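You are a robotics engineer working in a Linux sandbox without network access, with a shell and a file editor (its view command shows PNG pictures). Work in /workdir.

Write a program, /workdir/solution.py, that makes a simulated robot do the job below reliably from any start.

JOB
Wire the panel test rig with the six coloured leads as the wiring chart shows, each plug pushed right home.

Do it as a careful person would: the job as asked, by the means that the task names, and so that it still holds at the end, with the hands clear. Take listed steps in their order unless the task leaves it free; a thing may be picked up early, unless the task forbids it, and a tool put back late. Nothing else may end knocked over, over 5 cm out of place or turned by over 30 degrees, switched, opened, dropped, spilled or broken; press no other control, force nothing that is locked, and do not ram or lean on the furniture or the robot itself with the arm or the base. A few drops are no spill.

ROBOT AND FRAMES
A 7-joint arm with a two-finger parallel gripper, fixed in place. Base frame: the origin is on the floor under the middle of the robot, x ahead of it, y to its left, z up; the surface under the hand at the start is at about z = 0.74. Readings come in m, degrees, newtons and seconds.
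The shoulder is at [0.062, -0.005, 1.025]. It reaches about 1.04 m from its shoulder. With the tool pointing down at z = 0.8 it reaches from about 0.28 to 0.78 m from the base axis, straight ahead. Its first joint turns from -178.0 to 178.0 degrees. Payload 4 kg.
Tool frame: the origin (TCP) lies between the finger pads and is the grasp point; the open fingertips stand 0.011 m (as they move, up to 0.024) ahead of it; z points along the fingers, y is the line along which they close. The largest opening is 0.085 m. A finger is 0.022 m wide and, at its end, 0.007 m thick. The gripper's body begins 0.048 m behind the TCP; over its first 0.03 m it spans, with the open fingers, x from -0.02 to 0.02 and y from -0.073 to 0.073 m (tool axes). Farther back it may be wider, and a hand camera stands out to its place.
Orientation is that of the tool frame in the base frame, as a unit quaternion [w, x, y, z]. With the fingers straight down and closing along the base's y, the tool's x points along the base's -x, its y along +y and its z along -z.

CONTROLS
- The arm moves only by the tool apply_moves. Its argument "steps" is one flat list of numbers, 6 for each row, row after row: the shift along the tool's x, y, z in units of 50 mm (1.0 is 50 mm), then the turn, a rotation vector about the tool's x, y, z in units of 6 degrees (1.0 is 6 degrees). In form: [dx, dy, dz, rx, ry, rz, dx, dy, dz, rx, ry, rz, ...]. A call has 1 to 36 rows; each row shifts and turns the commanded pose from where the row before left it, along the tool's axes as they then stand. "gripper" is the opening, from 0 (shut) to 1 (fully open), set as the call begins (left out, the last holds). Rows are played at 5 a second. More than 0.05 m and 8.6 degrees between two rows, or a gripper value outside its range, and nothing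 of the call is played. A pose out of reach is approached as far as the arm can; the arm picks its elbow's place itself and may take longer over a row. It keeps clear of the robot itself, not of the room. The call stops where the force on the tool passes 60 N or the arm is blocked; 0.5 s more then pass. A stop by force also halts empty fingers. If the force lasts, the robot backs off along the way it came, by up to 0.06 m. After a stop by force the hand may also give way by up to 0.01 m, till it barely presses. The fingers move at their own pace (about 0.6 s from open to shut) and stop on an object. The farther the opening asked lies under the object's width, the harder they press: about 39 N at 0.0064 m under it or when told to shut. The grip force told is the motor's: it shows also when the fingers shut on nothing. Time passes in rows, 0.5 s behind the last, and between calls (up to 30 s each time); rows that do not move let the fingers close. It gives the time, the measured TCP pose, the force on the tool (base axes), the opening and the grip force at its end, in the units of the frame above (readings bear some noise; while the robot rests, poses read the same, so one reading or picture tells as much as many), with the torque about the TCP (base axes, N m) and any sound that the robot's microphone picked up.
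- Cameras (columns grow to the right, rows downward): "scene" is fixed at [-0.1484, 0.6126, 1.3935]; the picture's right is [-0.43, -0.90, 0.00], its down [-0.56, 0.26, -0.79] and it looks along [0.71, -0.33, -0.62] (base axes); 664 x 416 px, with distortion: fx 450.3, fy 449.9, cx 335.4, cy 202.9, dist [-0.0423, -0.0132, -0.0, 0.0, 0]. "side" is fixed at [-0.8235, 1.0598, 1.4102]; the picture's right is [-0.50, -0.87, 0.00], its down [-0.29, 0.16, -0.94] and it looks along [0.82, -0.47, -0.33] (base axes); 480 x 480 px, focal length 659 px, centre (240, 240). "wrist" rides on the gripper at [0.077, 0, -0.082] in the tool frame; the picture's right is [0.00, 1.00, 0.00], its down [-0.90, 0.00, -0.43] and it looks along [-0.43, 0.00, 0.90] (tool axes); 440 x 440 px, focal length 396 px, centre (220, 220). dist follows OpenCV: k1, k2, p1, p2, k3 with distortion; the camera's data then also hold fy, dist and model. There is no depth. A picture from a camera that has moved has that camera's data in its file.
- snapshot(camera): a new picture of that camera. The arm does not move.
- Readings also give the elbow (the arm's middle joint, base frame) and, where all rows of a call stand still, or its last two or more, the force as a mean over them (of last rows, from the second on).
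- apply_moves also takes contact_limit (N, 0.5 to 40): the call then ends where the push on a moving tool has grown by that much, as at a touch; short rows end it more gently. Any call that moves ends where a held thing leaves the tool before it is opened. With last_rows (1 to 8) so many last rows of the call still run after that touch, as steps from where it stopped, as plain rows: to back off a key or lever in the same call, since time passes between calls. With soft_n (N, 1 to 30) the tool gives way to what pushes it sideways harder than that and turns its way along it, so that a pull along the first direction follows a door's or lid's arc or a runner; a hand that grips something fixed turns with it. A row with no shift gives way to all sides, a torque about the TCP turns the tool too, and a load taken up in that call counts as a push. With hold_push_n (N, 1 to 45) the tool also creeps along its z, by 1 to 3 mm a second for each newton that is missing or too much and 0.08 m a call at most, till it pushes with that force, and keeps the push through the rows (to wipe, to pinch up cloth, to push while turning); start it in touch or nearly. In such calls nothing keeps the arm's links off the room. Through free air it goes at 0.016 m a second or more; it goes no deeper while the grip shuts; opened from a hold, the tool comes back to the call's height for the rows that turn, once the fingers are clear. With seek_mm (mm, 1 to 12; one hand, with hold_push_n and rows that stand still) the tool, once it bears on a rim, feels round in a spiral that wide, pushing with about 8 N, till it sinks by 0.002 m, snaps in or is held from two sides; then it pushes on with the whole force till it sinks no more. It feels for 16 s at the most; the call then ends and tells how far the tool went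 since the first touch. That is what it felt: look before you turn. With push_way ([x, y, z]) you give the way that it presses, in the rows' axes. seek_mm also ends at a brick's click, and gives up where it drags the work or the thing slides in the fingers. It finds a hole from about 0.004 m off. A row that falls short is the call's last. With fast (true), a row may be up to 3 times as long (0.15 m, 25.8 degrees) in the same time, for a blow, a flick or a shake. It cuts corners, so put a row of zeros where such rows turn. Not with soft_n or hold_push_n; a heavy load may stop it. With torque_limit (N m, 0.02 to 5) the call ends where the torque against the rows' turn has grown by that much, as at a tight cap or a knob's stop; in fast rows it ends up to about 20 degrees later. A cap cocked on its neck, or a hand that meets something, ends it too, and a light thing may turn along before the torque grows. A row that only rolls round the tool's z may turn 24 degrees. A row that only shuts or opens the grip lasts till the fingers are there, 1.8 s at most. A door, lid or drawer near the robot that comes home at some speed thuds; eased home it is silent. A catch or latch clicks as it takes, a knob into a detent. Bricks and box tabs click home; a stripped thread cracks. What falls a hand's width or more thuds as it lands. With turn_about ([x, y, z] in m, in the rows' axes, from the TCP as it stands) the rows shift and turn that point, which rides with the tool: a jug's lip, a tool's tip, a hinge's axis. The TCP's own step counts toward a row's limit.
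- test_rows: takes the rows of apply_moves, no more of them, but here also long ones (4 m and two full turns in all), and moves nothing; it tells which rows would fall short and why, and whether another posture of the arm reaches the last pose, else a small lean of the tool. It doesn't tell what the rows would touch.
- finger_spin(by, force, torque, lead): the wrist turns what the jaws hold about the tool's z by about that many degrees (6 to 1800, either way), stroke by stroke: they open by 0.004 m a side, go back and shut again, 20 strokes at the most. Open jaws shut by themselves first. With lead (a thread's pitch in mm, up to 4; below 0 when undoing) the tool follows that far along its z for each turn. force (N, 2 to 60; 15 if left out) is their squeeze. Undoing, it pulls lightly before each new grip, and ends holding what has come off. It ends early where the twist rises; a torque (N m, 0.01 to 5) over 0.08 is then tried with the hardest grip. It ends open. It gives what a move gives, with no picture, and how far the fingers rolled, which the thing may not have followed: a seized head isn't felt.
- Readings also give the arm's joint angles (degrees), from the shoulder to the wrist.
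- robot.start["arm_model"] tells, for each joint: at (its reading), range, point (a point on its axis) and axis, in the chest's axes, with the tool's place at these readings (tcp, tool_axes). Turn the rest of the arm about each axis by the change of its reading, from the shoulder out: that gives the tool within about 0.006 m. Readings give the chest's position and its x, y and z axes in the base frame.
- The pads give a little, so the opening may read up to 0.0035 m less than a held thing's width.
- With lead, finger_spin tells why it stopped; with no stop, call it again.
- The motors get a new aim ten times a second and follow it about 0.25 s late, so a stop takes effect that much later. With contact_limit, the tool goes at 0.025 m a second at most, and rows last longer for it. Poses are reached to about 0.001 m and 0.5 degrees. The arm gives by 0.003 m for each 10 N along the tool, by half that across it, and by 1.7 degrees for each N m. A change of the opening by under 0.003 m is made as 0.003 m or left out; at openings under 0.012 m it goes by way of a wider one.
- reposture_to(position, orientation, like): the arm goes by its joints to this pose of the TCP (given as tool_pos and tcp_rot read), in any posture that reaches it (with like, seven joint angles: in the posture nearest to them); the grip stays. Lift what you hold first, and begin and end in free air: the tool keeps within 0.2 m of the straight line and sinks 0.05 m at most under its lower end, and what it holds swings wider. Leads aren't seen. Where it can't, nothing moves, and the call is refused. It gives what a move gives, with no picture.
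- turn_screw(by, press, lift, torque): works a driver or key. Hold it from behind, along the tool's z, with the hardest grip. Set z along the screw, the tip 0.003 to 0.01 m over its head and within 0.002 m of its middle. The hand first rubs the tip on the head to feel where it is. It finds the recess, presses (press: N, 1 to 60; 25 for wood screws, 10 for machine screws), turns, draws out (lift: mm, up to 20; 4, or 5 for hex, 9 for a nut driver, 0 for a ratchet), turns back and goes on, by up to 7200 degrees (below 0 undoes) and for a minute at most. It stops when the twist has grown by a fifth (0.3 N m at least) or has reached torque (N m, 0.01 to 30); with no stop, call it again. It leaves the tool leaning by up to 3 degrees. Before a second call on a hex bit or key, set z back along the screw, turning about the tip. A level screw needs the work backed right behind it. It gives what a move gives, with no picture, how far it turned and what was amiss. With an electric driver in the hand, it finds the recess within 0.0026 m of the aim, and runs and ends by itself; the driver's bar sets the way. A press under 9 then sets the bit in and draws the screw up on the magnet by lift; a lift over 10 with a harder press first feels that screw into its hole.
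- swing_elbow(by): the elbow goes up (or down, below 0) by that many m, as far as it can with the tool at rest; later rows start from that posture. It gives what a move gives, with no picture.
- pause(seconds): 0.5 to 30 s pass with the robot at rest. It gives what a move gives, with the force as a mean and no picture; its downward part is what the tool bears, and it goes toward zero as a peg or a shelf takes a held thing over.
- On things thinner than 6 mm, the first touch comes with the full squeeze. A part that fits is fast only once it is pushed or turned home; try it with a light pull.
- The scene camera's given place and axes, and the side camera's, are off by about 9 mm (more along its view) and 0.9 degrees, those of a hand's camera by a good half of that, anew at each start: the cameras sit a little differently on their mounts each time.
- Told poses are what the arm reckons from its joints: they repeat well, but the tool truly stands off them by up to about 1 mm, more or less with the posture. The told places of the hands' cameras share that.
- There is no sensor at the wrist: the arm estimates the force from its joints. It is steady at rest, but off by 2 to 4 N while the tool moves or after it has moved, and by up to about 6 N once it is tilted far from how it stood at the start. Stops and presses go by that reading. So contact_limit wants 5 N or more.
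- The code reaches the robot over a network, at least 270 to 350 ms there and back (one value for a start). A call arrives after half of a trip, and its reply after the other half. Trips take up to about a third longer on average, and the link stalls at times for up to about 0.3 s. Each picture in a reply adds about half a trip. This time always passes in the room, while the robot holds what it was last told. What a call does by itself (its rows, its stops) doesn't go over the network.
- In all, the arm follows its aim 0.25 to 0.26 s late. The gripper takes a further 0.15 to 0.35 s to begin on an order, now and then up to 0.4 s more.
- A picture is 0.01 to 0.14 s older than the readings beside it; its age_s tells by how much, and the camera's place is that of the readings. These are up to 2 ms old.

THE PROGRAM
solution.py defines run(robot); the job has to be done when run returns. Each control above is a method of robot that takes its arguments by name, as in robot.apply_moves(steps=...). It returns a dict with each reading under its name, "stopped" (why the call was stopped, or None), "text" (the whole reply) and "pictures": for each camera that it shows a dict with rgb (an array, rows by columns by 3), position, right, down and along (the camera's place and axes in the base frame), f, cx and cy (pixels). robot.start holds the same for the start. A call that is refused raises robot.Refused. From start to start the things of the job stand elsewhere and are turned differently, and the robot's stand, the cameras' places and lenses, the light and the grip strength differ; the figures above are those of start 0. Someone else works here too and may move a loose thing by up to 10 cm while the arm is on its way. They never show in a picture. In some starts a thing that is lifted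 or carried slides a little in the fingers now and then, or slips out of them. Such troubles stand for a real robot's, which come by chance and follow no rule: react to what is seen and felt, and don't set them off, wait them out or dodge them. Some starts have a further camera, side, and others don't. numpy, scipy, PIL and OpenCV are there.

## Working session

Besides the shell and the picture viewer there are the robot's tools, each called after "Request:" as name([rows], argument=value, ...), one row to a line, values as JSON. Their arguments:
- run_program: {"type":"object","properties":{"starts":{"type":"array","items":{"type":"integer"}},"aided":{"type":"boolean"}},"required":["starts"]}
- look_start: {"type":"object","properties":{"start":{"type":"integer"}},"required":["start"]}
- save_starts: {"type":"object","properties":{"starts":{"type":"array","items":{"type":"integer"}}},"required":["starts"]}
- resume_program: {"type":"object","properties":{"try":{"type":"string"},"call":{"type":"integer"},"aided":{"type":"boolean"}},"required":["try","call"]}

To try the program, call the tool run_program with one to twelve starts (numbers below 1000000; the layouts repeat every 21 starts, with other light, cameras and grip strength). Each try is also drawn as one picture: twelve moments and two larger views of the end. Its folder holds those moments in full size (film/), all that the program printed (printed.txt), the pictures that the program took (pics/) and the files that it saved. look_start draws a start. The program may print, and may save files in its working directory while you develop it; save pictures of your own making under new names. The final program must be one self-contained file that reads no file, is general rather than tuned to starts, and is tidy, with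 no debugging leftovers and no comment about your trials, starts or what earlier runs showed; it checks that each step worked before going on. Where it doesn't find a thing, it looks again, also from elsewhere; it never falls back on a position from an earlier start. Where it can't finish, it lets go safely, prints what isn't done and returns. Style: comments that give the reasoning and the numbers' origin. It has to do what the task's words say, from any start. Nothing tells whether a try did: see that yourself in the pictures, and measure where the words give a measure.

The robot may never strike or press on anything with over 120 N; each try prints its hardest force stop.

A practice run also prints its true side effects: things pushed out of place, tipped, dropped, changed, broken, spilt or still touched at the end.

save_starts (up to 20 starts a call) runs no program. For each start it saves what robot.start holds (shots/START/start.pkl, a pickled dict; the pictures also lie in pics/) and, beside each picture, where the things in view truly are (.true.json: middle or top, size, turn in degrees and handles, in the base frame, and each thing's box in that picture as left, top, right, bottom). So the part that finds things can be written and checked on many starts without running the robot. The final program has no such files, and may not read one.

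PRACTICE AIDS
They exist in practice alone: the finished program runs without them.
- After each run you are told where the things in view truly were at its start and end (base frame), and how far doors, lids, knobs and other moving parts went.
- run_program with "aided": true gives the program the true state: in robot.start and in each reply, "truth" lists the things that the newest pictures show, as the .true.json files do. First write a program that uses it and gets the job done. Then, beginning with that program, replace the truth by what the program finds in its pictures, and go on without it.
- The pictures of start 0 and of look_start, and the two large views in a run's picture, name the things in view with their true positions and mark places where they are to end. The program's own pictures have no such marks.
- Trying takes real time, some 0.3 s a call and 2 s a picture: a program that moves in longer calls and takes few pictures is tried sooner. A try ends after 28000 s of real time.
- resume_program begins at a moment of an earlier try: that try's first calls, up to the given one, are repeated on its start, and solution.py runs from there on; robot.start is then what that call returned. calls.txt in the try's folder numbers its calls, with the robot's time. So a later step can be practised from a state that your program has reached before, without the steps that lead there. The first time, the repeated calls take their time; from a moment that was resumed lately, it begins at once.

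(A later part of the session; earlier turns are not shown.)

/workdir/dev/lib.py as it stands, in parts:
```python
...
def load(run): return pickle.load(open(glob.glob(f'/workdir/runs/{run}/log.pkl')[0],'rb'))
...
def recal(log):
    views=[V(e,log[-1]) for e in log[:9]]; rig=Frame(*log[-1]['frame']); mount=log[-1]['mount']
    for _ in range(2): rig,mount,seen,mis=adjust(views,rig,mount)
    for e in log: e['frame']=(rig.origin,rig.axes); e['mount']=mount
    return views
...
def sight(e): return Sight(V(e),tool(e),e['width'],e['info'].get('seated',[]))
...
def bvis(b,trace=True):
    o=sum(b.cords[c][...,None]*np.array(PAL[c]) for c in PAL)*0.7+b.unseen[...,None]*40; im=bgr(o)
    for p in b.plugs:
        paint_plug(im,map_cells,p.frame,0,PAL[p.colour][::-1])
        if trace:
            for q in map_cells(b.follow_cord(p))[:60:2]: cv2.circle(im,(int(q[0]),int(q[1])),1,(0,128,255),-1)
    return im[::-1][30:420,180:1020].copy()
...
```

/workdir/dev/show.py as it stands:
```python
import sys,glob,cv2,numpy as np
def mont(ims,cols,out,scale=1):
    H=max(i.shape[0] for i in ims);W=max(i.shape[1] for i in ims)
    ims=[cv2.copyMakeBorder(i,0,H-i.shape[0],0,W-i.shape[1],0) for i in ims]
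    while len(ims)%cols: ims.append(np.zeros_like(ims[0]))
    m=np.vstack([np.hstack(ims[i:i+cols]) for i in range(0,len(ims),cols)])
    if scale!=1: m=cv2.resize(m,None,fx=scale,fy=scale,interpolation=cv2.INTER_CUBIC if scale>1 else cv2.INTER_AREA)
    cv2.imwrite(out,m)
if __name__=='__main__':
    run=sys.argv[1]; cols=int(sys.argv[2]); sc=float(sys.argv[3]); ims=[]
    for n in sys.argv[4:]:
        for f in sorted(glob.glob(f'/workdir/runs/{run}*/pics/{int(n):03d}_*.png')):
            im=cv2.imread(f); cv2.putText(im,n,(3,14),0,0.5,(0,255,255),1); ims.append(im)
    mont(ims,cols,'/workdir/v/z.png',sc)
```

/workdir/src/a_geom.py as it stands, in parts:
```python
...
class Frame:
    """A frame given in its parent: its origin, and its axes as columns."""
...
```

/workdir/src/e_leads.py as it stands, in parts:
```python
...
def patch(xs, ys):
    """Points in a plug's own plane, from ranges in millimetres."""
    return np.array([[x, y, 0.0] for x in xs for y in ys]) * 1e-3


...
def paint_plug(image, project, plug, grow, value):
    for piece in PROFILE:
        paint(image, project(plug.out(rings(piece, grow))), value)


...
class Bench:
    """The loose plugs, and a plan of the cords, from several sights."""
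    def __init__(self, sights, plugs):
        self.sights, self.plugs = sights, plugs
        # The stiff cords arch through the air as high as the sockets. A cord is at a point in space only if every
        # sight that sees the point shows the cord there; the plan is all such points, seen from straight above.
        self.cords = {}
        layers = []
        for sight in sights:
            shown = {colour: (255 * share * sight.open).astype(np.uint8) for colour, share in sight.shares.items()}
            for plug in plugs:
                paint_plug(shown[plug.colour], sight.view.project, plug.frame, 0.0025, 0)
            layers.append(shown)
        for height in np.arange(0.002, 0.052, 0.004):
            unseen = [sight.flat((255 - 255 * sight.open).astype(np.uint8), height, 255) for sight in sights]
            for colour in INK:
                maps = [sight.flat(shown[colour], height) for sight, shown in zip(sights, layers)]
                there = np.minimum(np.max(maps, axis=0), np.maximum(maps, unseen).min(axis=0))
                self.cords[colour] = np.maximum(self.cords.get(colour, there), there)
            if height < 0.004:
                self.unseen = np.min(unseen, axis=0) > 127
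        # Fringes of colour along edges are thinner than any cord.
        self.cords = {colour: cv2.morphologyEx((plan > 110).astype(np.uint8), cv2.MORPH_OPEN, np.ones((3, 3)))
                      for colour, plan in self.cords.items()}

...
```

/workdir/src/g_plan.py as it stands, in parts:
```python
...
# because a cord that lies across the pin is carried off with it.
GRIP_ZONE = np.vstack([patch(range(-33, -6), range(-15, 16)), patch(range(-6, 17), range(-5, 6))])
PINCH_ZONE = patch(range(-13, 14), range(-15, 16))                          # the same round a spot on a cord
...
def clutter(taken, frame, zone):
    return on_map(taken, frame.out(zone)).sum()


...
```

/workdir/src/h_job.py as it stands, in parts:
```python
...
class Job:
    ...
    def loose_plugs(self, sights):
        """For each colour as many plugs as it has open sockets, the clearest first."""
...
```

```bash
cd /workdir && cat src/h_job.py dev/shim.py dev/lib.py dev/build.sh
```

```text
# ---------------------------------------------------------------------------------------- the job

CARRY_Z = 0.070                     # of a carried plug's axis: the fingertips clear the seated plugs and their cords
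SNAG = 12                           # newtons; a free cord drags with under 3, and the force reading is off by up to 4


class Job:
    def __init__(self, arm, wiring):
        self.arm, self.wiring = arm, wiring
        self.seated = set()
        self.mirages = []           # what looked like a plug from afar and wasn't one from near
        self.awkward = []           # plugs as they lay when taking them failed

    def sight(self):
        return Sight(self.arm.look(), self.arm.tool, self.arm.width, self.seated)

    def colour_of(self, socket):
        return next(colour for colour, sockets in self.wiring.items() if socket in sockets)

    def lean_for(self, least, *frames):
        """The least lean with which the arm reaches down to these places: leaning brings the wrist nearer."""
        for lean in np.radians(np.arange(least, 26, 2.5)):
            poses = [moved(grasp_pose(frame.origin, heading_of(frame), lean), 0.065 * UP) for frame in frames]
            # The wrist lies 0.31 m behind the TCP, and the arm is all but straight with it 0.72 m from the shoulder.
            if all(np.linalg.norm(self.arm.frame.out(pose.out([0, 0, -0.31])) - SHOULDER) < 0.72 for pose in poses):
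                break
        return lean

    def rise(self, height):
        """Draw the opened fingers straight up, past the cords."""
        tool = self.arm.tool
        if tool.origin[2] < height:
            self.arm.go(Frame([*tool.origin[:2], height], self.arm.aim.axes), step=0.02)

    # ---- looking

    def loose_plugs(self, sights):
        """For each colour as many plugs as it has open sockets, the clearest first."""
        plugs = []
        for colour, sockets in self.wiring.items():
            missing, found = len(set(sockets) - self.seated), []
            seen = [plug for sight in sights for plug in sight.plugs(colour)] if missing else []
            for plug in sorted(seen, key=lambda plug: -plug.score):
                if len(found) < missing and not any(same_plug(other, plug) for other in found + self.mirages):
                    found.append(plug)
            plugs += found
        return plugs

    def survey(self):
        """Look over the bench so that each spot shows from two or three sides; farther afield if a plug is missing."""
        arm, sights = self.arm, []
        self.rise(0.1)
        rounds = [[(x, -0.10, 0.39, 0, 14 * (k % 2)) for k, x in enumerate(np.linspace(-0.05, 0.63, 6))],
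                  [(x, -0.06, 0.27, 20 * (-1) ** k, 20) for k, x in enumerate(np.linspace(0.0, 0.6, 5))],
                  [(x, -0.26, 0.42, turn, 0) for x, turn in ((-0.15, 25), (0.15, 0), (0.43, 0), (0.72, -25))]]
        for looks in rounds:                                                # x, y, distance, turn, lean
            for x, y, distance, turn, lean in looks if arm.tool.origin[0] < SOCKET_X.mean() else looks[::-1]:
                arm.go(arm.viewing([x, y, 0], distance, AHEAD + np.radians(turn), np.radians(lean)), opening=FULL_OPENING)
                sights.append(self.sight())
            plugs = self.loose_plugs(sights)
            if len(plugs) + len(self.seated) == len(SOCKET_X) and min(plug.score for plug in plugs) > 0.8:
                break
        return Bench(sights, plugs)

    def look_closely(self, plug, pose):
        """Go to a pose over a plug. Returns the sight, and the plug as it shows there or None if it doesn't."""
        self.arm.go(pose, opening=NARROW, rest=1)
        sight = self.sight()
        near = [other for other in sight.plugs(plug.colour) if same_plug(plug, other)]
        if not near:
            return sight, None
        best = max(near, key=lambda other: other.score)
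        fitted, clarity = fit_outline(sight, plug.colour, best.frame, "lying")
        print("close", round(best.score, 2), round(clarity, 2), np.round(plug.frame.into(fitted.origin) * 1e3, 1), round(np.degrees(wrap(heading_of(fitted) - heading_of(plug.frame))), 1))
        return sight, best._replace(frame=plug_frame(*fitted.origin[:2], heading_of(fitted)))

    # ---- taking a plug

    def grip_pose(self, plug, lean):
        return grasp_pose(plug.frame.out([-GRIP_BACK, 0, 0]), heading_of(plug.frame), lean)

    def can_take(self, bench, plug, lean):
        print("clutter", clutter(bench.taken(plug), plug.frame, GRIP_ZONE), hand_fits(self.grip_pose(plug, lean), self.seated))
        return (clutter(bench.taken(plug), plug.frame, GRIP_ZONE) <= BARE
                and hand_fits(self.grip_pose(plug, lean), self.seated)
                and sum(same_plug(other, plug) for other in self.awkward) < 2)

    def take(self, bench, plug, socket):
        """Grip a plug where it lies and return its frame in the tool's. None if that didn't work, or if the plug had
        to be dug out first; either way the bench has to be surveyed anew."""
        arm, lean = self.arm, self.lean_for(15, plug.frame, moved(seat(socket), -GRIP_BACK * WAY_IN))
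        # Over a plug that is turned far round, the hand stays turned as far as it can be.
        turn = np.clip(wrap(heading_of(plug.frame) - AHEAD), -np.radians(100), np.radians(100))
        above = moved(grasp_pose(plug.frame.out([-GRIP_BACK, 0, 0]), AHEAD + turn, lean), 0.07 * UP)
        sight, seen = self.look_closely(plug, above)
        if seen is None:
            print("not there")
            self.mirages.append(plug)
            return None
        bench = Bench(bench.sights + [sight], [seen if other is plug else other for other in bench.plugs])
        if not self.can_take(bench, seen, lean):
            self.dig_out(bench, seen)
            return None

        # A last look with the fingertips just above it: it may have been moved meanwhile.
        self.awkward.append(seen)
        _, plug = self.look_closely(seen, moved(self.grip_pose(seen, lean), 0.018 * UP))
        if plug is None or not hand_fits(self.grip_pose(plug, lean), self.seated):
            print("lost on the way down")
            return None
        pose = self.grip_pose(plug, lean)
        arm.go(moved(pose, 0.014 * UP), pose, step=0.008, rest=1)
        if np.linalg.norm(arm.tool.origin - pose.origin) > 0.005:
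            print("not reached", arm.tool.origin - pose.origin)
            return None
        arm.grip(0.0)
        if not 0.0105 < arm.width < 0.0132:                                 # more: a cord is pinched with it
            print("bad width", arm.width)
            arm.grip(NARROW)
            return None
        tool = arm.tool                                                     # the pads have centred it and turned it
        return Frame(tool.into(plug.frame.origin) * [1, 0, 1], tool.axes.T @ about_z(tool_heading(tool)))

    def dig_out(self, bench, plug):
        """Take a plug's cord where it lies free, draw the plug out by it and lay it down in a bare place."""
        arm, cord, taken = self.arm, bench.follow_cord(plug), bench.taken(plug, cord_too=True)
        tries = sum(same_plug(other, plug) for other in self.awkward)
        self.awkward.append(plug)
        spots = []
        for k in range(4, min(len(cord) - 2, 50)):
            spot = plug_frame(*cord[k, :2], np.arctan2(*(cord[k - 2] - cord[k + 2])[1::-1]))
            if hand_fits(grasp_pose(spot.origin, heading_of(spot), self.lean_for(7.5, spot)), self.seated):
                # The nearer to the plug, the better it is steered; after a failure another stretch is tried.
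                spots.append((clutter(taken, spot, PINCH_ZONE) + 0.7 * abs(k - 5 * (tries % 5)), 0.004 * k + SLEEVE + BODY, spot))
        if not spots:
            print("no spot on the cord")
            return
        cost, length, spot = min(spots, key=lambda spot: spot[0])          # length: from the spot to the body's front
        anchors = [seat(socket).out([-BODY - SLEEVE, 0, 0]) for socket in set(self.wiring[plug.colour]) & self.seated]
        slack = CORD + SLEEVE + BODY - length - 0.07                        # 7 cm go into the bends at its ends
        place = self.bare_place(bench, plug, length, anchors, slack)
        lean = self.lean_for(7.5, spot, place)
        print("dig out", plug.colour, "cost", cost, "length", length, np.round(spot.origin * 1e3), round(np.degrees(heading_of(spot))), "to", np.round(place.origin * 1e3), round(np.degrees(heading_of(place))))

        arm.go(moved(grasp_pose(spot.origin, heading_of(spot), lean), 0.06 * UP), opening=NARROW, rest=1)
        sight = self.sight()
        shown, asides = sight.flat(sight.shares[plug.colour] * sight.open, 0.003), np.arange(-10, 11)
        fits = [on_map(shown, spot.out(patch(range(-12, 13, 2), aside + np.arange(-2, 3)))).mean() for aside in asides]
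        if max(fits) < 0.3:
            print("cord not there")
            return
        pose = grasp_pose(spot.out([0, asides[np.argmax(fits)] * 1e-3, 0]), heading_of(spot), lean)
        arm.go(pose, step=0.012, rest=1)
        arm.grip(0.0)
        print("cord width", arm.width)
        if 0.0015 < arm.width < 0.0065:
            def within_slack(pose):
                for anchor in anchors:
                    away = pose.out([0, 0, PINCH]) - anchor
                    pose = moved(pose, -away * max(0.0, 1 - slack / np.linalg.norm(away)))
                return pose

            # Back and up till the plug hangs free, over to the place, and down backward, which lays it straight.
            hang = min(length + PIN + 0.03, 0.16)
            down = grasp_pose(place.origin, heading_of(place), lean)
            way = [within_slack(moved(pose, -0.3 * hang * spot.axes[:, 0] + 0.25 * hang * UP)),
                   within_slack(moved(pose, -0.5 * hang * spot.axes[:, 0] + hang * UP)),
                   within_slack(moved(down, 0.35 * hang * place.axes[:, 0] + hang * UP))]
            if arm.go(*way, contact_limit=SNAG):
                self.sight()
                arm.go(moved(down, 0.003 * UP), step=0.012)
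            else:
                arm.go(moved(pose, 0.01 * UP), step=0.012)
            self.mirages.clear()
        arm.grip(NARROW)

    def bare_place(self, bench, plug, length, anchors, slack):
        """Where to bring a spot on the cord so that the plug, `length` ahead of it, lies as free as can be."""
        taken = np.maximum(bench.taken(plug, cord_too=True), bench.unseen)
        room = cv2.distanceTransform(1 - taken, cv2.DIST_L2, 3) * CELL
        line = np.vstack([patch(range(-40, 20, 5), [0]), [[-length, 0, 0]]])
        best, place = -np.inf, None
        for heading in AHEAD + np.radians([-45, -30, -15, 0, 15, 30, 45]):
            for x in plug.frame.origin[0] + np.arange(-0.2, 0.21, 0.01):
                for y in np.arange(-0.26, -0.05, 0.015):
                    frame = plug_frame(x, y, heading)
                    spot = frame.out(line[-1])
                    score = (np.minimum(on_map(room, frame.out(line)), 0.035).min() - 0.04 * abs(x - plug.frame.origin[0])
                             - 0.005 * abs(heading - AHEAD) - max(0, -0.3 - spot[1]) - max(0, abs(x - SOCKET_X.mean()) - 0.36)
                             - sum(max(0, np.linalg.norm(spot - anchor) - slack) for anchor in anchors))
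                    if score > best:
                        best, place = score, plug_frame(*spot[:2], heading)
        print("room", best)
        return place

    # ---- plugging in

    @staticmethod
    def holding(held, plug):
        """The tool pose that brings a plug, held as `held` in the tool's frame, to the frame `plug`."""
        return plug.child(held.local(Frame(np.zeros(3), np.eye(3))))

    def check_grip(self, colour, gripped):
        """How the plug sits in the fingers now; None if it has slid too far to be plugged in like that."""
        tool = self.arm.tool
        plug, clarity = fit_outline(self.sight(), colour, tool.child(gripped), "held")
        held = tool.local(plug)
        pitch = Rotation.from_matrix(gripped.axes.T @ held.axes).magnitude()
        fingertips = held.into([-0.011, 0, 0.025])[0]
        print("held", round(clarity, 2), np.round(gripped.into(held.origin) * 1e3, 1), round(np.degrees(pitch), 1), round(fingertips * 1e3, 1))
        return held if clarity > 0.45 and pitch < np.radians(11) and -0.018 < fingertips < -0.003 else None

    def plug_in(self, colour, gripped, socket):
        """Carry the gripped plug to its socket and push it in. If that fails it is laid down where it was."""
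        arm, home = self.arm, seat(socket)
        lay = arm.tool.child(gripped)
        # The pin is drawn back from under any seated plug before it is lifted.
        lifted = moved(lay, min(0.0, -0.065 - lay.origin[1]) * WAY_IN)
        way = [self.holding(gripped, frame) for frame in (
            lay, moved(lifted, 0.012 * UP), moved(lifted, (CARRY_Z - PLUG_RADIUS) * UP),
            moved(home, -0.095 * WAY_IN + (CARRY_Z - SOCKET_Z) * UP))]
        free = arm.go(*way[1:], contact_limit=SNAG)
        # The hole catches a pin that is up to 2 mm off, and the picture is least sure of the pin's height.
        for height in (0.0005, 0.0005, 0.003, -0.002) if free else ():
            arm.go(way[-1], step=0.02, rest=1)
            _INFO.update(stage="carried", socket=socket, held=(gripped.origin, gripped.axes))
            held = self.check_grip(colour, gripped) if arm.width > 0.009 else None
            if held is None:
                break
            # Down from above, so that the pin passes under no cord. The joints stick a little: hence twice.
            before = self.holding(held, moved(home, -(PIN + 0.006) * WAY_IN + height * UP))
            arm.go(moved(before, (CARRY_Z - SOCKET_Z) * UP), before, step=0.015, rest=1)
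            if not arm.go(before, rest=1):
                break
            # The pin slides in 11 mm with hardly any force; if it has missed, it stays on the face.
            arm.press(WAY_IN, 8, 10)
            print("depth", arm.tool.child(held).origin * 1e3)
            if arm.tool.child(held).origin[1] > -0.0115:
                return self.push_home(socket, held)
            _INFO.update(stage="missed"); arm.look()
            arm.shift(-0.015 * WAY_IN)
        if arm.width > 0.009:
            print("put back")
            arm.go(*way[:0:-1] if free else way[2:0:-1], moved(way[0], 0.004 * UP), step=0.02)
        arm.grip(NARROW)
        return False

    def push(self, newtons):
        """Push along the way in, ease off so that the arm doesn't spring forward, and let go."""
        self.arm.press(WAY_IN, newtons, 10)
        self.arm.press(WAY_IN, 3, 5)
        self.arm.grip(NARROW)

    def gap(self, socket):
        """How far the plug in a socket stands out, seen from just above it; None if no plug shows there."""
        _INFO.update(stage="seat", socket=socket)
        plug, clarity = fit_outline(self.sight(), self.colour_of(socket), seat(socket), "seated")
        print("gap", socket, round(-plug.origin[1] * 1e3, 2), round(clarity, 2), self.arm.sounds)
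        return -plug.origin[1] if clarity > 0.3 else None

    def push_home(self, socket, held):
        # Going home takes about 20 N; from 25 N on the plug begins to slide between the pads.
        self.arm.sounds.clear()
        self.push(25)
        gap = self.gap(socket)
        self.shove(socket, gap or 0.0)
        gap = self.gap(socket)
        return gap is not None and gap < 0.002

    def over_seat(self, socket, back):
        """The tool pose with the pads round the axis of a socket, `back` from the face."""
        spot = moved(seat(socket), -back * WAY_IN)
        return moved(grasp_pose(spot.origin, AHEAD, self.lean_for(15, spot)), (SOCKET_Z - PLUG_RADIUS) * UP)

    def shove(self, socket, gap):
        """Push a plug home by its shoulder, with the pads shut on the sleeve: that way it cannot slide."""
        pose = moved(self.over_seat(socket, gap + BODY + 0.014), -0.005 * UP)
        self.arm.go(pose, step=0.012, rest=1)
        self.arm.grip(0.0)
        print("shove width", self.arm.width)
        self.push(27)

    def wire(self):
        for round_ in range(30):
            if len(self.seated) == len(SOCKET_X):
                break
            _INFO.clear(); _INFO.update(stage="survey", seated=sorted(self.seated), round=round_)
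            bench = self.survey()
            print("found", len(bench.plugs), "of", 12 - len(self.seated), [round(p.score, 2) for p in bench.plugs if p.score < 0.85])
            if not bench.plugs:
                if not self.mirages:
                    break
                self.mirages.clear()
                continue
            plug, socket = next_move(bench, self.wiring, self.seated)
            print("=== take", plug.colour, np.round(plug.frame.origin[:2] * 1e3), round(np.degrees(heading_of(plug.frame))), "->", socket)
            _INFO.update(stage="pick", colour=plug.colour)
            gripped = self.take(bench, plug, socket)
            if gripped is not None:
                self.mirages.clear()
                if self.plug_in(plug.colour, gripped, socket):
                    self.seated.add(socket)
        self.rise(0.1)
        for socket in sorted(self.seated):
            self.arm.go(moved(self.over_seat(socket, GRIP_BACK), 0.04 * UP), opening=NARROW, rest=1)
            self.gap(socket)
        _INFO.clear(); _INFO.update(stage="survey", seated=sorted(self.seated), round=99)
        self.arm.go(self.arm.viewing([0.29, -0.1, 0], 0.42, AHEAD, 0))
        print("SEATED", len(self.seated))


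def run(robot):
    arm = Arm(robot)
    wiring = look_up_wiring(arm, measure_rig(arm, find_rig(arm)))
    print(wiring)
    Job(arm, wiring).wire()

# ==== DEV SHIM ====
import pickle as _pk, time as _tm, sys as _sys, traceback as _tb
_LOG=[]
def _fr(f): return (f.origin.copy(),f.axes.copy())
_look0=Arm.look
def _look(self):
    pic=self.robot.snapshot(camera="wrist")
    st=[f.name for f in _tb.extract_stack()[-4:-1]]
    _LOG.append(dict(pic=pic['pictures']['wrist'],truth=pic.get('truth'),frame=_fr(self.frame),mount=self.mount.copy(),told=_fr(self.told),width=self.width,stack=st,t=self.reply['time_s'],info=dict(_INFO)))
    return View(pic["pictures"]["wrist"]).place(self.mount, self.frame)
_INFO={}
Arm.look=_look
_note0=Arm.note
def _note(self,reply):
    _note0(self,reply)
    ex=[l for l in reply['text'].split('\n') if l.split(':')[0] not in ('time_s','tool_pos','tcp_rot','ft_force','width','finger_force','joint angles','elbow','chest position','chest axes','mean force','ft_torque',"joints allow a turn about the tool's z of")]
    st=[f.name for f in _tb.extract_stack()[-5:-1]]
    print('   [%6.1f #%d] %s p%s F%s w%.1f q%s %s'%(reply['time_s'],len(_LOG),'/'.join(s for s in st if s not in('play','<genexpr>')),np.round(self.tool.origin*1e3,1),np.round(self.force,1),reply['width']*1e3,[int(a) for a in reply['joint angles']],ex or ''))
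Arm.note=_note
_run0=run
def run(robot):
    np.set_printoptions(suppress=True,precision=4,linewidth=200)
    t=_tm.time()
    try: _run0(robot)
    finally:
        _pk.dump(_LOG,open('log.pkl','wb'))
        print('real time %.0f cpu %.0f'%(_tm.time()-t,_tm.process_time())); print('.\n'*12)
import sys,pickle,glob,time; sys.path.insert(0,'/workdir/dev')
from show import mont
for _f in sorted(glob.glob('/workdir/src/*.py')): exec(compile(open(_f).read(),_f,'exec'))
np.set_printoptions(suppress=True,precision=4,linewidth=200)
def load(run): return pickle.load(open(glob.glob(f'/workdir/runs/{run}/log.pkl')[0],'rb'))
def V(e,ref=None):
    ref=ref or e
    return View(e['pic']).place(ref['mount'],Frame(*ref['frame']))
def bgr(x): return np.clip(x,0,255).astype(np.uint8)[:,:,::-1].copy()
def recal(log):
    views=[V(e,log[-1]) for e in log[:9]]; rig=Frame(*log[-1]['frame']); mount=log[-1]['mount']
    for _ in range(2): rig,mount,seen,mis=adjust(views,rig,mount)
    for e in log: e['frame']=(rig.origin,rig.axes); e['mount']=mount
    return views
PAL=dict(red=(255,0,0),blue=(0,80,255),yellow=(255,255,0),green=(0,255,0),white=(255,255,255),black=(255,0,255))
def tool(e): return Frame(*e['frame']).local(Frame(*e['told']))
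def sight(e): return Sight(V(e),tool(e),e['width'],e['info'].get('seated',[]))
def vis(s):
    o=sum(s.shares[c][...,None]*np.array(PAL[c]) for c in PAL); o=o*(0.35+0.65*s.open[...,None]); return bgr(o)
def crop(e,plug=None,box=(170,440,150,290),sc=1.5):
    v=V(e); im=bgr(v.rgb)[box[0]:box[1],box[2]:box[3]]; im=cv2.resize(im,None,fx=sc,fy=sc,interpolation=cv2.INTER_CUBIC)
    if plug is not None:
        for piece in PROFILE:
            o=(hull(v.project(plug.out(rings(piece))))-[box[2],box[0]]+0.5)*sc-0.5
            cv2.polylines(im,[np.round(o*16).astype(np.int32)],True,(255,255,0),1,cv2.LINE_AA,4)
    return im
def bvis(b,trace=True):
    o=sum(b.cords[c][...,None]*np.array(PAL[c]) for c in PAL)*0.7+b.unseen[...,None]*40; im=bgr(o)
    for p in b.plugs:
        paint_plug(im,map_cells,p.frame,0,PAL[p.colour][::-1])
        if trace:
            for q in map_cells(b.follow_cord(p))[:60:2]: cv2.circle(im,(int(q[0]),int(q[1])),1,(0,128,255),-1)
    return im[::-1][30:420,180:1020].copy()
def label_(im,t): cv2.putText(im,str(t),(3,14),0,0.5,(0,255,255),1); return im
def surveys(log):
    out=[];cur=[]
    for i,e in enumerate(log+[dict(stack=[])]):
        if 'survey' in e['stack'] and (not cur or e['info'].get('round')==log[cur[0]]['info'].get('round')): cur.append(i)
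        else:
            if cur: out.append(cur)
            cur=[i] if 'survey' in e['stack'] else []
    return out
#!/bin/bash
cd /workdir; cat src/*.py > solution.py; [ "$1" = clean ] || cat dev/shim.py >> solution.py; python -c "import ast;ast.parse(open('solution.py').read())"; wc -l solution.py
```

```bash
cd /workdir && cat dev/t_b.py dev/t_p.py dev/show.py; ls runs; nproc
```

```text
exec(open('/workdir/dev/lib.py').read())
ims=[]
for run,idx in (('008_start2',(11,12,13,14)),('009_start4',(91,92,93)),('009_start4',(134,135,136)),('009_start27',(106,107,108,109))):
    log=load(run)
    if run[2]=='8': recal(log)
    t=time.time(); ss=[sight(log[i]) for i in idx]; t1=time.time(); ps=[]
    for p in sorted([p for s in ss for c in INK for p in s.plugs(c)],key=lambda p:-p.score):
        if not any(same_plug(q,p) for q in ps): ps.append(p)
    t2=time.time(); b=Bench(ss,ps); print([(p.colour,round(p.score,2),round(p.frame.origin[0]*1e3)) for p in ps],t1-t,t2-t1,time.time()-t2); ims.append(bvis(b))
mont(ims,2,'v/z.png',0.9)
exec(open('/workdir/dev/lib.py').read())
W={'red': [0, 2], 'black': [1, 3], 'blue': [4, 9], 'yellow': [5, 8], 'white': [6, 11], 'green': [7, 10]}
print(np.degrees(tool_heading(Frame([0,0,0],tool_axes(1.0,0.3)))))
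class A: pass
for run in ('008_start2','008_start4','008_start27'):
    log=load(run); recal(log); ss=[sight(e) for e in log[11:15]]; a=A(); a.frame=Frame(*log[-1]['frame']); J=Job(a,W); b=Bench(ss,J.loose_plugs(ss)); t=time.time(); p,s=next_move(b,W,set()); print(time.time()-t)
    print([(J.can_take(b,p,0.26),round(np.degrees(J.lean_for(15,p.frame)))) for p in b.plugs[-3:]],[round(np.degrees(J.lean_for(15,seat(k)))) for k in range(12)])
    t=time.time(); pl=J.bare_place(b,p,0.08,[],0.3); print(pl.origin,time.time()-t)
import sys,glob,cv2,numpy as np
def mont(ims,cols,out,scale=1):
    H=max(i.shape[0] for i in ims);W=max(i.shape[1] for i in ims)
    ims=[cv2.copyMakeBorder(i,0,H-i.shape[0],0,W-i.shape[1],0) for i in ims]
    while len(ims)%cols: ims.append(np.zeros_like(ims[0]))
    m=np.vstack([np.hstack(ims[i:i+cols]) for i in range(0,len(ims),cols)])
    if scale!=1: m=cv2.resize(m,None,fx=scale,fy=scale,interpolation=cv2.INTER_CUBIC if scale>1 else cv2.INTER_AREA)
    cv2.imwrite(out,m)
if __name__=='__main__':
    run=sys.argv[1]; cols=int(sys.argv[2]); sc=float(sys.argv[3]); ims=[]
    for n in sys.argv[4:]:
        for f in sorted(glob.glob(f'/workdir/runs/{run}*/pics/{int(n):03d}_*.png')):
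            im=cv2.imread(f); cv2.putText(im,n,(3,14),0,0.5,(0,255,255),1); ims.append(im)
    mont(ims,cols,'/workdir/v/z.png',sc)
003_start0
004_start0
005_start0
006_start0
007_start0
008_start2
008_start27
008_start4
009_start2
009_start27
009_start4
2
```

View /workdir/start0/pics/000_scene.png

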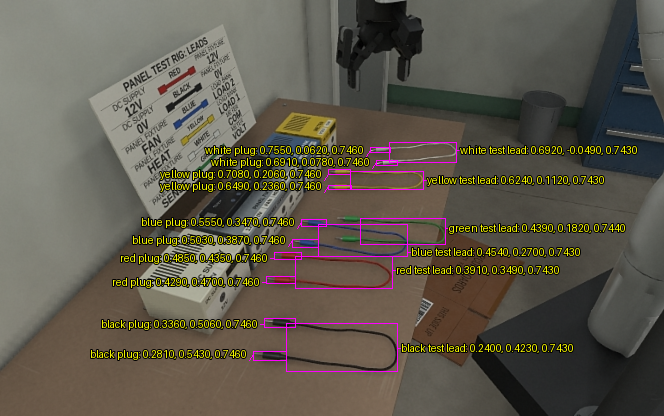

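```bash
cd /workdir && cat > dev/t_c.py <<'E'
exec(open('/workdir/dev/lib.py').read())
W={'red': [0, 2], 'black': [1, 3], 'blue': [4, 9], 'yellow': [5, 8], 'white': [6, 11], 'green': [7, 10]}
class A: pass
ims=[]
for run in ('008_start2','008_start4','008_start27'):
    log=load(run); recal(log); ss=[sight(e) for e in log[11:15]]; a=A(); a.frame=Frame(*log[-1]['frame']); J=Job(a,W); b=Bench(ss,J.loose_plugs(ss))
    for p in b.plugs:
        c={k:round(float(clutter(b.cords[k],p.frame,GRIP_ZONE))) for k in b.cords}
        print(run,p.colour,round(p.frame.origin[0]*1e3),{k:v for k,v in c.items() if v})
    ims.append(bvis(b,False))
mont(ims,1,'v/z.png',1)
E
python dev/t_c.py
```

```text
008_start2 red 227 {'white': 21}
008_start2 red 159 {'white': 57}
008_start2 black 15 {'white': 99}
008_start2 black -42 {'white': 152}
008_start2 blue 196 {'white': 88}
008_start2 blue 260 {'white': 21, 'green': 85}
008_start2 yellow 427 {'white': 15}
008_start2 yellow 493 {'white': 9}
008_start2 white 611 {}
008_start2 white 553 {}
008_start2 green 304 {}
008_start2 green 364 {}
008_start4 red 138 {'white': 9}
008_start4 red 74 {'white': 23}
008_start4 black -21 {'white': 152}
008_start4 black 41 {'white': 67}
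008_start4 blue 212 {'white': 90}
008_start4 blue 278 {'white': 27}
008_start4 yellow 480 {}
008_start4 yellow 416 {'white': 112}
008_start4 white 567 {}
008_start4 white 620 {}
008_start4 green 376 {'white': 36}
008_start4 green 311 {'white': 39}
008_start27 red 161 {'white': 108}
008_start27 red 95 {'white': 64}
008_start27 black 41 {'white': 48}
008_start27 black -24 {'white': 140}
008_start27 blue 201 {'white': 79}
008_start27 blue 265 {'white': 143}
008_start27 yellow 404 {'white': 43}
008_start27 yellow 469 {'white': 34}
008_start27 white 584 {}
008_start27 white 517 {}
008_start27 green 374 {'white': 76}
008_start27 green 308 {'white': 27}
```

View /workdir/v/z.png

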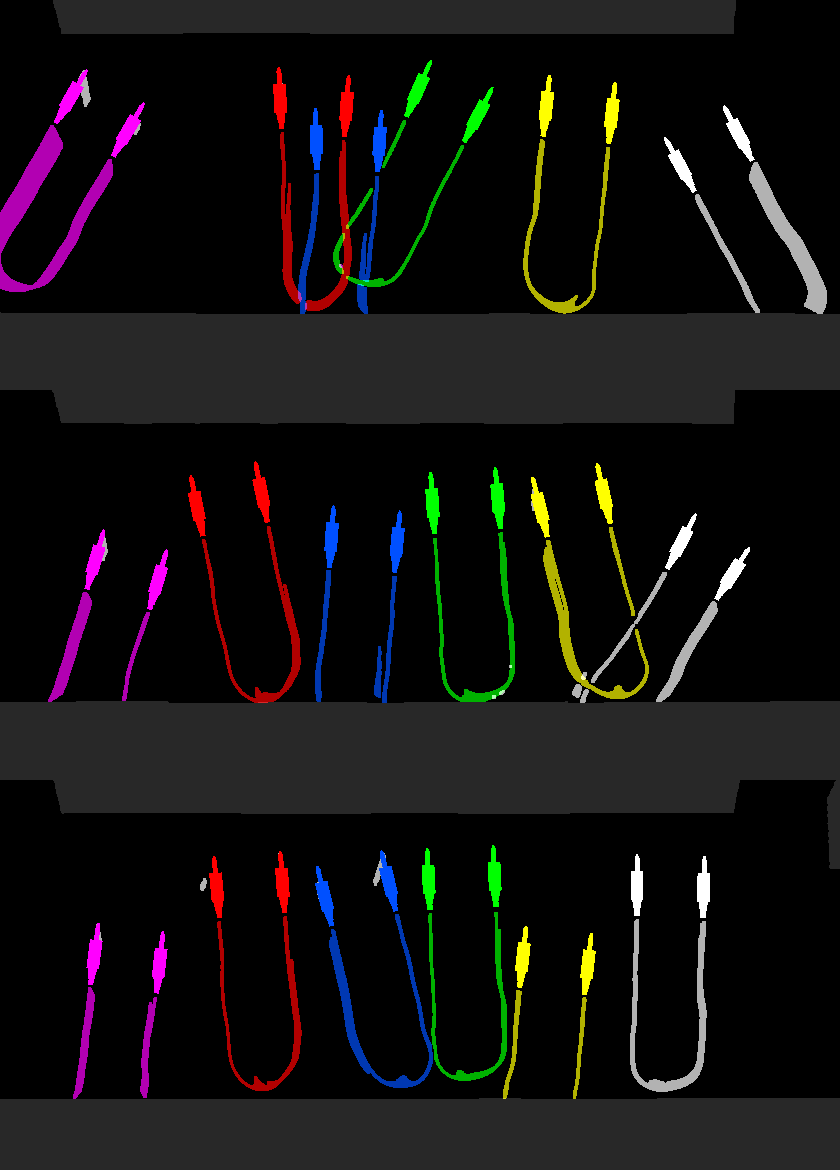

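```bash
cd /workdir && python - <<'E'
import re
p='src/e_leads.py'; s=open(p).read()
s=s.replace("""            for plug in plugs:
                paint_plug(shown[plug.colour], sight.view.project, plug.frame, 0.0025, 0)
""","""            for plug in plugs:
                for colour in {plug.colour, "white", "black"}:              # a pin's metal passes for both of these
                    paint_plug(shown[colour], sight.view.project, plug.frame, 0.0025, 0)
""")
open(p,'w').write(s)
p='src/g_plan.py'; s=open(p).read()
s=s.replace("patch(range(-6, 17), range(-5, 6))","patch(range(-6, 15), range(-8, 9))")
open(p,'w').write(s)
E
python dev/t_c.py | grep -v '{}'; dev/build.sh
```

```text
008_start2 blue 260 {'green': 85}
1283 solution.py
```

Request:
run_program(starts=[27,2,4])

```text
start 27: the program ran to its end; ended at 2359 s after 1298 calls; force stops 0; side effects: none; picture: runs/010_start27/film.png
truly, at the start (base frame, m): red test lead middle [0.399, 0.241, 0.743]; red plug middle [0.453, 0.356, 0.746], turned -40.0 degrees; red plug middle [0.504, 0.313, 0.746], turned -40.0 degrees; black test lead middle [0.244, 0.294, 0.743]; black plug middle [0.321, 0.395, 0.746], turned -53.0 degrees; black plug middle [0.361, 0.342, 0.746], turned -53.0 degrees; blue test lead middle [0.487, 0.151, 0.743]; blue plug middle [0.523, 0.272, 0.746], turned -31.0 degrees; blue plug middle [0.579, 0.238, 0.746], turned -31.0 degrees; yellow test lead middle [0.547, -0.013, 0.743]; yellow plug middle [0.621, 0.089, 0.746], turned -51.0 degrees; yellow plug middle [0.663, 0.038, 0.746], turned -51.0 degrees; white test lead middle [0.685, -0.052, 0.743]; white plug middle [0.751, 0.057, 0.746], turned -46.0 degrees; white plug middle [0.796, 0.009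, 0.746], turned -46.0 degrees; green test lead middle [0.55, 0.098, 0.743]
truly, at the end (base frame, m): red test lead middle [0.402, 0.334, 0.761]; red plug middle [0.431, 0.469, 0.782], turned -46.0 degrees; red plug middle [0.528, 0.372, 0.782], turned -45.0 degrees; black test lead middle [0.424, 0.309, 0.762]; black plug middle [0.462, 0.438, 0.782], turned -45.0 degrees; black plug middle [0.556, 0.344, 0.782], turned -45.0 degrees; blue test lead middle [0.493, 0.2, 0.766]; blue plug middle [0.438, 0.098, 0.746], turned 12.0 degrees; blue plug middle [0.584, 0.316, 0.782], turned 136.0 degrees; yellow test lead middle [0.616, 0.106, 0.758]; yellow plug middle [0.715, 0.109, 0.749], turned -107.0 degrees; yellow plug middle [0.721, 0.179, 0.782], turned -45.0 degrees; white test lead middle [0.721, -0.025, 0.753]; white plug middle [0.837, 0.063, 0.782], turned -44.0 degrees; white plug middle [0.802, 0.005, 0.746], turned -40.0 degrees; green test lead middle [0.658, 0.082, 0.762]
[-0.9 -0.1  0.6] w85.1 q[-38, 63, -76, 45, -127, -89, 38] 
   [2312.4 #498] survey/go p[ 493.3 -190.8  272.2] F[-1.3  0.8  1.7] w85.1 q[-22, 55, -70, 50, -128, -99, 20] 
   [2314.6 #499] survey/go p[ 357.3 -254.5  242.6] F[ 0.1 -0.8  0.2] w85.1 q[-49, 44, -86, 99, -134, -67, 0] 
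   [2317.6 #500] survey/go p[ 222.6 -191.5  271.8] F[-1.1 -0.4  0.4] w85.1 q[-17, 40, -76, 87, -141, -84, -15] 
   [2320.6 #501] survey/go p[  84.8 -254.1  242.7] F[-0.4  0.8 -0.9] w85.1 q[-30, 24, -93, 118, -144, -53, -34] 
   [2323.0 #502] survey/go p[ -51.4 -190.1  271.5] F[-0.4  0.4 -0.1] w85.1 q[18, 37, -73, 88, -144, -81, -49] 
found 3 of 3 [0.84]
options [(np.float64(0.6), 'yellow', 463, 5), (np.float64(0.97), 'white', 589, 6), (np.float64(1.55), 'blue', 276, 9)]
=== take yellow [463. -59.] 27 -> 5
   [2330.1 #503] look_closely/go p[440.1 -70.4  94.5] F[-1.7  0.  -0.4] w19.5 q[-7, 57, -44, 72, -125, -58, -64] 
close 0.99 0.66 [ 1.1  1.7 -0. ] 16.5
clutter 0.0 True
no spot on the cord
   [2333.1 #504] rise/go p[440.9 -70.9  99.9] F[-0.4 -0.6  0.2] w19.5 q[-7, 56, -44, 72, -125, -59, -63] 
   [2337.3 #504] wire/go p[  0.2 -25.6 103.7] F[-0.6  0.1  0.4] w19.5 q[21, 54, -57, 90, -117, -54, -53] 
gap 0 -0.38 0.74 ['heard: snap']
   [2339.4 #505] wire/go p[ 44.5 -25.7 101.4] F[-1.3  0.4 -0.4] w19.5 q[16, 54, -58, 91, -117, -53, -48] 
gap 1 -3.44 0.65 ['heard: snap']
   [2341.6 #506] wire/go p[136.8 -24.8 101.5] F[-0.6  0.6  1. ] w19.5 q[5, 56, -60, 90, -118, -53, -37] 
gap 2 -0.65 0.75 ['heard: snap']
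   [2344.4 #507] wire/go p[175.8 -25.  101.9] F[ 0.1 -0.4  0.1] w19.5 q[1, 57, -61, 88, -118, -54, -32] 
gap 3 -3.21 0.65 ['heard: snap']
   [2346.3 #508] wire/go p[217.4 -25.5 101.2] F[-1.7  0.1  0. ] w19.5 q[-2, 58, -61, 86, -119, -55, -26] 
gap 4 -0.33 0.72 ['heard: snap']
   [2348.5 #509] wire/go p[337.1 -25.1 101. ] F[ 0.   0.7 -0.4] w19.5 q[-11, 63, -63, 75, -122, -59, -8] 
gap 7 -0.42 0.67 ['heard: snap']
   [2350.5 #510] wire/go p[409.8 -24.5 101.4] F[-0.4  0.7 -0.5] w19.5 q[-13, 66, -64, 65, -123, -64, 2] 
gap 8 -0.52 0.84 ['heard: snap']
   [2352.9 #511] wire/go p[530.4 -25.1 101. ] F[-0.7  0.  -0.3] w19.5 q[-12, 74, -65, 38, -125, -74, 23] 
gap 10 -0.52 0.67 ['heard: snap']
   [2354.9 #512] wire/go p[573.7 -24.2 101.2] F[-1.4 -0.3 -0.1] w19.5 q[-7, 77, -65, 21, -125, -80, 34] 
gap 11 -0.37 0.8 ['heard: snap']
   [2358.5 #513] wire/go p[ 291.4 -204.5  302.4] F[-0.6  0.6  0.7] w19.5 q[-23, 40, -76, 79, -141, -89, -4] 
SEATED 9
real time 2352 cpu 303
.
.
.
.
.
.
.
.
.
.
.
.

start 2: the program ran to its end; ended at 2230 s after 1294 calls; force stops 0; side effects: none; picture: runs/010_start2/film.png
truly, at the start (base frame, m): red test lead middle [0.354, -0.167, 0.744]; red plug middle [0.48, -0.133, 0.746], turned -88.0 degrees; red plug middle [0.473, -0.199, 0.746], turned -94.0 degrees; black test lead middle [0.361, 0.109, 0.743]; black plug middle [0.483, 0.075, 0.746], turned -121.0 degrees; black plug middle [0.449, 0.018, 0.746], turned -121.0 degrees; blue test lead middle [0.316, -0.191, 0.744]; blue plug middle [0.44, -0.168, 0.746], turned -89.0 degrees; blue plug middle [0.437, -0.232, 0.746], turned -93.0 degrees; yellow test lead middle [0.349, -0.419, 0.743]; yellow plug middle [0.474, -0.4, 0.746], turned -97.0 degrees; yellow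 plug middle [0.467, -0.465, 0.746], turned -97.0 degrees; white test lead middle [0.321, -0.619, 0.743]; white plug middle [0.412, -0.532, 0.746], turned -61.0 degrees; white plug middle [0.444, -0.59, 0.746], turned -61.0 degrees; green test lead middle [0.367, -0.247, 0.744]
truly, at the end (base frame, m): red test lead middle [0.446, -0.09, 0.762]; red plug middle [0.536, 0.027, 0.782], turned -89.0 degrees; red plug middle [0.536, -0.11, 0.782], turned -90.0 degrees; black test lead middle [0.404, -0.039, 0.75]; black plug middle [0.534, -0.017, 0.782], turned -90.0 degrees; black plug middle [0.461, 0.032, 0.746], turned -22.0 degrees; blue test lead middle [0.445, -0.286, 0.763]; blue plug middle [0.536, -0.19, 0.782], turned -90.0 degrees; blue plug middle [0.536, -0.427, 0.782], turned -93.0 degrees; yellow test lead middle [0.421, -0.307, 0.765]; yellow plug middle [0.536, -0.23, 0.782], turned -89.0 degrees; yellow plug middle [0.536, -0.383, 0.782], turned -90.0 degrees; white test lead middle [0.451, -0.41, 0.771]; white plug middle [0.536, -0.547, 0.782], turned -90.0 degrees; white plug middle [0.536, -0.27, 0.782], turned -89.0 degrees; green test lead middle [0.41, -0.413, 0.758]
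25] survey/go p[ 331.5 -145.8  139.8] F[-2.2  3.8 -1.1] w85.3 q[-96, 51, -71, 106, -136, -48, 30] 
   [2182.9 #526] survey/go p[ 118.1 -146.8  140.7] F[-0.9  2.8 -0.7] w85.3 q[-42, 14, -35, 136, -135, -17, -51] 
   [2185.4 #527] survey/go p[  32.  -146.7  140.5] F[-0.9  3.5 -0.8] w85.3 q[-59, 22, -62, 136, -137, -18, -17] 
   [2188.5 #528] survey/go p[-105.8 -352.9  298.9] F[-0.6  2.4 -2.7] w85.3 q[-89, 19, -144, 120, -168, -75, -35] 
   [2191.3 #529] survey/go p[ 150.1 -364.3  298.7] F[-1.3  1.6 -0.6] w85.3 q[-109, 52, -138, 121, -147, -100, -34] 
   [2194.2 #530] survey/go p[ 429.7 -363.8  298.5] F[-1.1  1.2 -2.3] w85.3 q[-117, 52, -101, 87, -127, -100, 22] 
   [2197.7 #531] survey/go p[ 675.2 -354.1  298.3] F[-0.9  1.6 -0.7] w85.3 q[-79, 64, -72, 4, -109, -113, 50] 
found 0 of 1 []
   [2206.5 #532] wire/go p[  1.3 -23.9 100.8] F[-1.2  2.9 -1.1] w19.2 q[-39, 51, -70, 114, -106, -54, -68] 
gap 0 -0.22 0.78 ['heard: snap']
   [2208.5 #533] wire/go p[ 44.3 -25.9 102.2] F[-0.9  3.9 -1.4] w19.2 q[-46, 52, -71, 114, -105, -53, -62] 
gap 1 2.07 0.57 ['heard: snap']
   [2210.6 #534] wire/go p[137.9 -25.  101.6] F[-0.6  3.7 -0.3] w19.2 q[-59, 54, -72, 111, -107, -52, -46] 
gap 2 -0.38 0.79 ['heard: snap']
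   [2212.7 #535] wire/go p[216.5 -25.3 102.4] F[-0.9  4.  -0.4] w19.2 q[-67, 58, -74, 106, -109, -55, -33] 
gap 4 -0.1 0.75 ['heard: snap']
   [2214.6 #536] wire/go p[256.6 -25.5 101. ] F[-1.9  1.9 -1.1] w19.2 q[-71, 60, -74, 102, -110, -56, -26] 
gap 5 -0.42 0.86 ['heard: snap']
   [2216.6 #537] wire/go p[297.1 -24.9 101.9] F[-0.4  2.3 -1.2] w19.2 q[-73, 62, -75, 98, -111, -58, -18] 
gap 6 -0.03 0.83 ['heard: snap']
   [2218.3 #538] wire/go p[337.2 -26.3 102.5] F[-2.6  1.2 -1.5] w19.2 q[-76, 63, -75, 93, -113, -60, -11] 
gap 7 -0.0 0.0 ['heard: snap']
   [2220.2 #539] wire/go p[410.1 -25.  100.6] F[-0.9  1.6 -2.5] w19.2 q[-77, 68, -75, 82, -114, -65, 0] 
gap 8 -0.16 0.87 ['heard: snap']
   [2222.1 #540] wire/go p[452.9 -25.1 102.7] F[-1.5  2.8 -1.8] w19.2 q[-77, 69, -75, 74, -115, -67, 8] 
gap 9 -0.21 0.77 ['heard: snap']
   [2224.0 #541] wire/go p[530.2 -24.9 101.9] F[-1.2  3.  -0.9] w19.2 q[-75, 73, -75, 57, -117, -73, 21] 
gap 10 -0.09 0.74 ['heard: snap']
   [2226.1 #542] wire/go p[574.1 -25.5 101.2] F[-0.3  1.2 -2.2] w19.2 q[-73, 75, -75, 45, -117, -77, 30] 
gap 11 -0.06 0.83 ['heard: snap']
   [2229.5 #543] wire/go p[ 289.2 -202.   299.8] F[-0.3  1.9 -1.2] w19.2 q[-93, 41, -93, 93, -138, -90, -1] 
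SEATED 11
real time 2227 cpu 287
.
.
.
.
.
.
.
.
.
.
.
.

start 4: the program ran to its end; ended at 2199 s after 1245 calls; force stops 0; side effects: none; picture: runs/010_start4/film.png
truly, at the start (base frame, m): red test lead middle [0.357, 0.279, 0.743]; red plug middle [0.397, 0.399, 0.746], turned -34.0 degrees; red plug middle [0.452, 0.362, 0.746], turned -34.0 degrees; black test lead middle [0.195, 0.345, 0.743]; black plug middle [0.288, 0.431, 0.746], turned -62.0 degrees; black plug middle [0.319, 0.373, 0.746], turned -62.0 degrees; blue test lead middle [0.399, 0.176, 0.743]; blue plug middle [0.471, 0.281, 0.746], turned -49.0 degrees; blue plug middle [0.514, 0.231, 0.746], turned -49.0 degrees; yellow test lead middle [0.602, 0.034, 0.744]; yellow plug middle [0.64, 0.156, 0.746], turned -32.0 degrees; yellow plug middle [0.693, 0.12, 0.746], turned -33.0 degrees; white test lead middle [0.602, -0.03, 0.744]; white plug middle [0.714, 0.029, 0.746], turned -72.0 degrees; white plug middle [0.728, -0.03, 0.746], turned -78.0 degrees; green test lead middle [0.511, 0.12, 0.743]
truly, at the end (base frame, m): red test lead middle [0.39, 0.297, 0.751]; red plug middle [0.397, 0.405, 0.746], turned -35.0 degrees; red plug middle [0.487, 0.402, 0.78], turned -45.0 degrees; black test lead middle [0.372, 0.307, 0.754]; black plug middle [0.282, 0.438, 0.746], turned 6.0 degrees; black plug middle [0.52, 0.379, 0.782], turned -46.0 degrees; blue test lead middle [0.557, 0.193, 0.762]; blue plug middle [0.549, 0.351, 0.782], turned -45.0 degrees; blue plug middle [0.717, 0.183, 0.782], turned -44.0 degrees; yellow test lead middle [0.617, 0.086, 0.753]; yellow plug middle [0.638, 0.16, 0.746], turned -49.0 degrees; yellow plug middle [0.685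, 0.214, 0.782], turned -45.0 degrees; white test lead middle [0.635, 0.004, 0.766]; white plug middle [0.621, -0.1, 0.746], turned 62.0 degrees; white plug middle [0.798, 0.095, 0.782], turned -45.0 degrees; green test lead middle [0.622, 0.118, 0.762]
 
   [2148.0 #528] survey/go p[ 631.  -148.2  138.3] F[ 0.4  1.6 -1.6] w85.2 q[-31, 79, -93, 46, -110, -87, 46] 
   [2151.5 #529] survey/go p[ 418.5 -144.4  143.2] F[-0.8 -0.6 -1.2] w85.2 q[-22, 41, -50, 100, -133, -38, -24] 
   [2154.1 #530] survey/go p[ 331.8 -146.9  140.6] F[ 1.2  0.8 -0.9] w85.2 q[-29, 50, -68, 102, -132, -46, 10] 
   [2157.0 #531] survey/go p[ 118.  -144.2  141.5] F[-0.1 -0.5 -1.4] w85.2 q[30, 25, -26, 116, -136, -29, -65] 
   [2159.7 #532] survey/go p[  31.7 -146.8  140.6] F[-0.3  0.7 -1.3] w85.2 q[19, 30, -46, 116, -135, -27, -31] 
   [2163.2 #533] survey/go p[-107.5 -352.2  301.7] F[-1.8  0.1 -1. ] w85.2 q[29, 15, -70, 100, -165, -74, -33] 
   [2167.5 #534] survey/go p[ 148.1 -367.3  296. ] F[ 0.1  0.4 -1.5] w85.2 q[-48, 27, -115, 114, -155, -79, -30] 
   [2170.5 #535] survey/go p[ 430.2 -368.9  295.8] F[-0.6  0.4 -1.5] w85.2 q[-56, 49, -101, 92, -132, -97, 1] 
   [2173.3 #536] survey/go p[ 674.7 -356.4  295.9] F[-0.2  1.2 -1.4] w85.2 q[-38, 59, -80, 38, -117, -108, 17] 
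found 4 of 6 [0.76, 0.78]
options [(np.float64(1.37), 'white', 600, 11), (np.float64(1.37), 'red', 69, 2), (np.float64(1.46), 'white', 600, 6), (np.float64(1.5), 'yellow', 416, 5), (np.float64(2.14), 'black', -44, 1)]
=== take white [ 600. -275.] 17 -> 11
   [2180.1 #537] look_closely/go p[ 575.8 -282.9   97.9] F[-0.4  0.8 -0.6] w18.9 q[-35, 49, -49, 94, -121, -50, -65] 
not there
   [2181.8 #538] rise/go p[ 575.7 -282.9  100.2] F[ 0.1  0.6 -1.4] w18.9 q[-35, 49, -49, 94, -122, -50, -65] 
   [2185.2 #538] wire/go p[180.4 -19.4 103.6] F[ 0.1 -0.8 -1.6] w18.9 q[5, 57, -62, 88, -116, -56, -39] 
gap 3 -0.07 0.56 ['heard: snap']
   [2187.0 #539] wire/go p[217.4 -26.4 102.4] F[-0.4  0.4 -1. ] w18.9 q[0, 58, -64, 89, -116, -56, -35] 
gap 4 -0.56 0.75 ['heard: snap']
   [2189.3 #540] wire/go p[336.7 -26.3  99.6] F[-1.   0.1 -1.1] w18.9 q[-9, 62, -65, 80, -118, -59, -18] 
gap 7 -0.4 0.7 ['heard: snap']
   [2191.3 #541] wire/go p[410.2 -26.1 101.7] F[-0.8 -0.1 -2. ] w18.9 q[-12, 65, -66, 72, -120, -62, -6] 
gap 8 -0.2 0.85 ['heard: snap']
   [2193.4 #542] wire/go p[454.  -26.2 101.3] F[-1.8  0.6 -2.1] w18.9 q[-14, 67, -67, 65, -120, -65, 0] 
gap 9 -0.1 0.75 ['heard: snap']
   [2195.4 #543] wire/go p[529.8 -25.9 101.3] F[-0.   0.4 -1.7] w18.9 q[-14, 71, -67, 51, -122, -70, 12] 
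gap 10 -0.98 0.72 ['heard: snap']
   [2198.7 #544] wire/go p[ 289.5 -200.5  302.6] F[-1.2 -0.6 -0.8] w18.9 q[-20, 39, -80, 83, -141, -89, -13] 
SEATED 6
real time 1962 cpu 293
.
.
.
.
.
.
.
.
.
.
.
.
```

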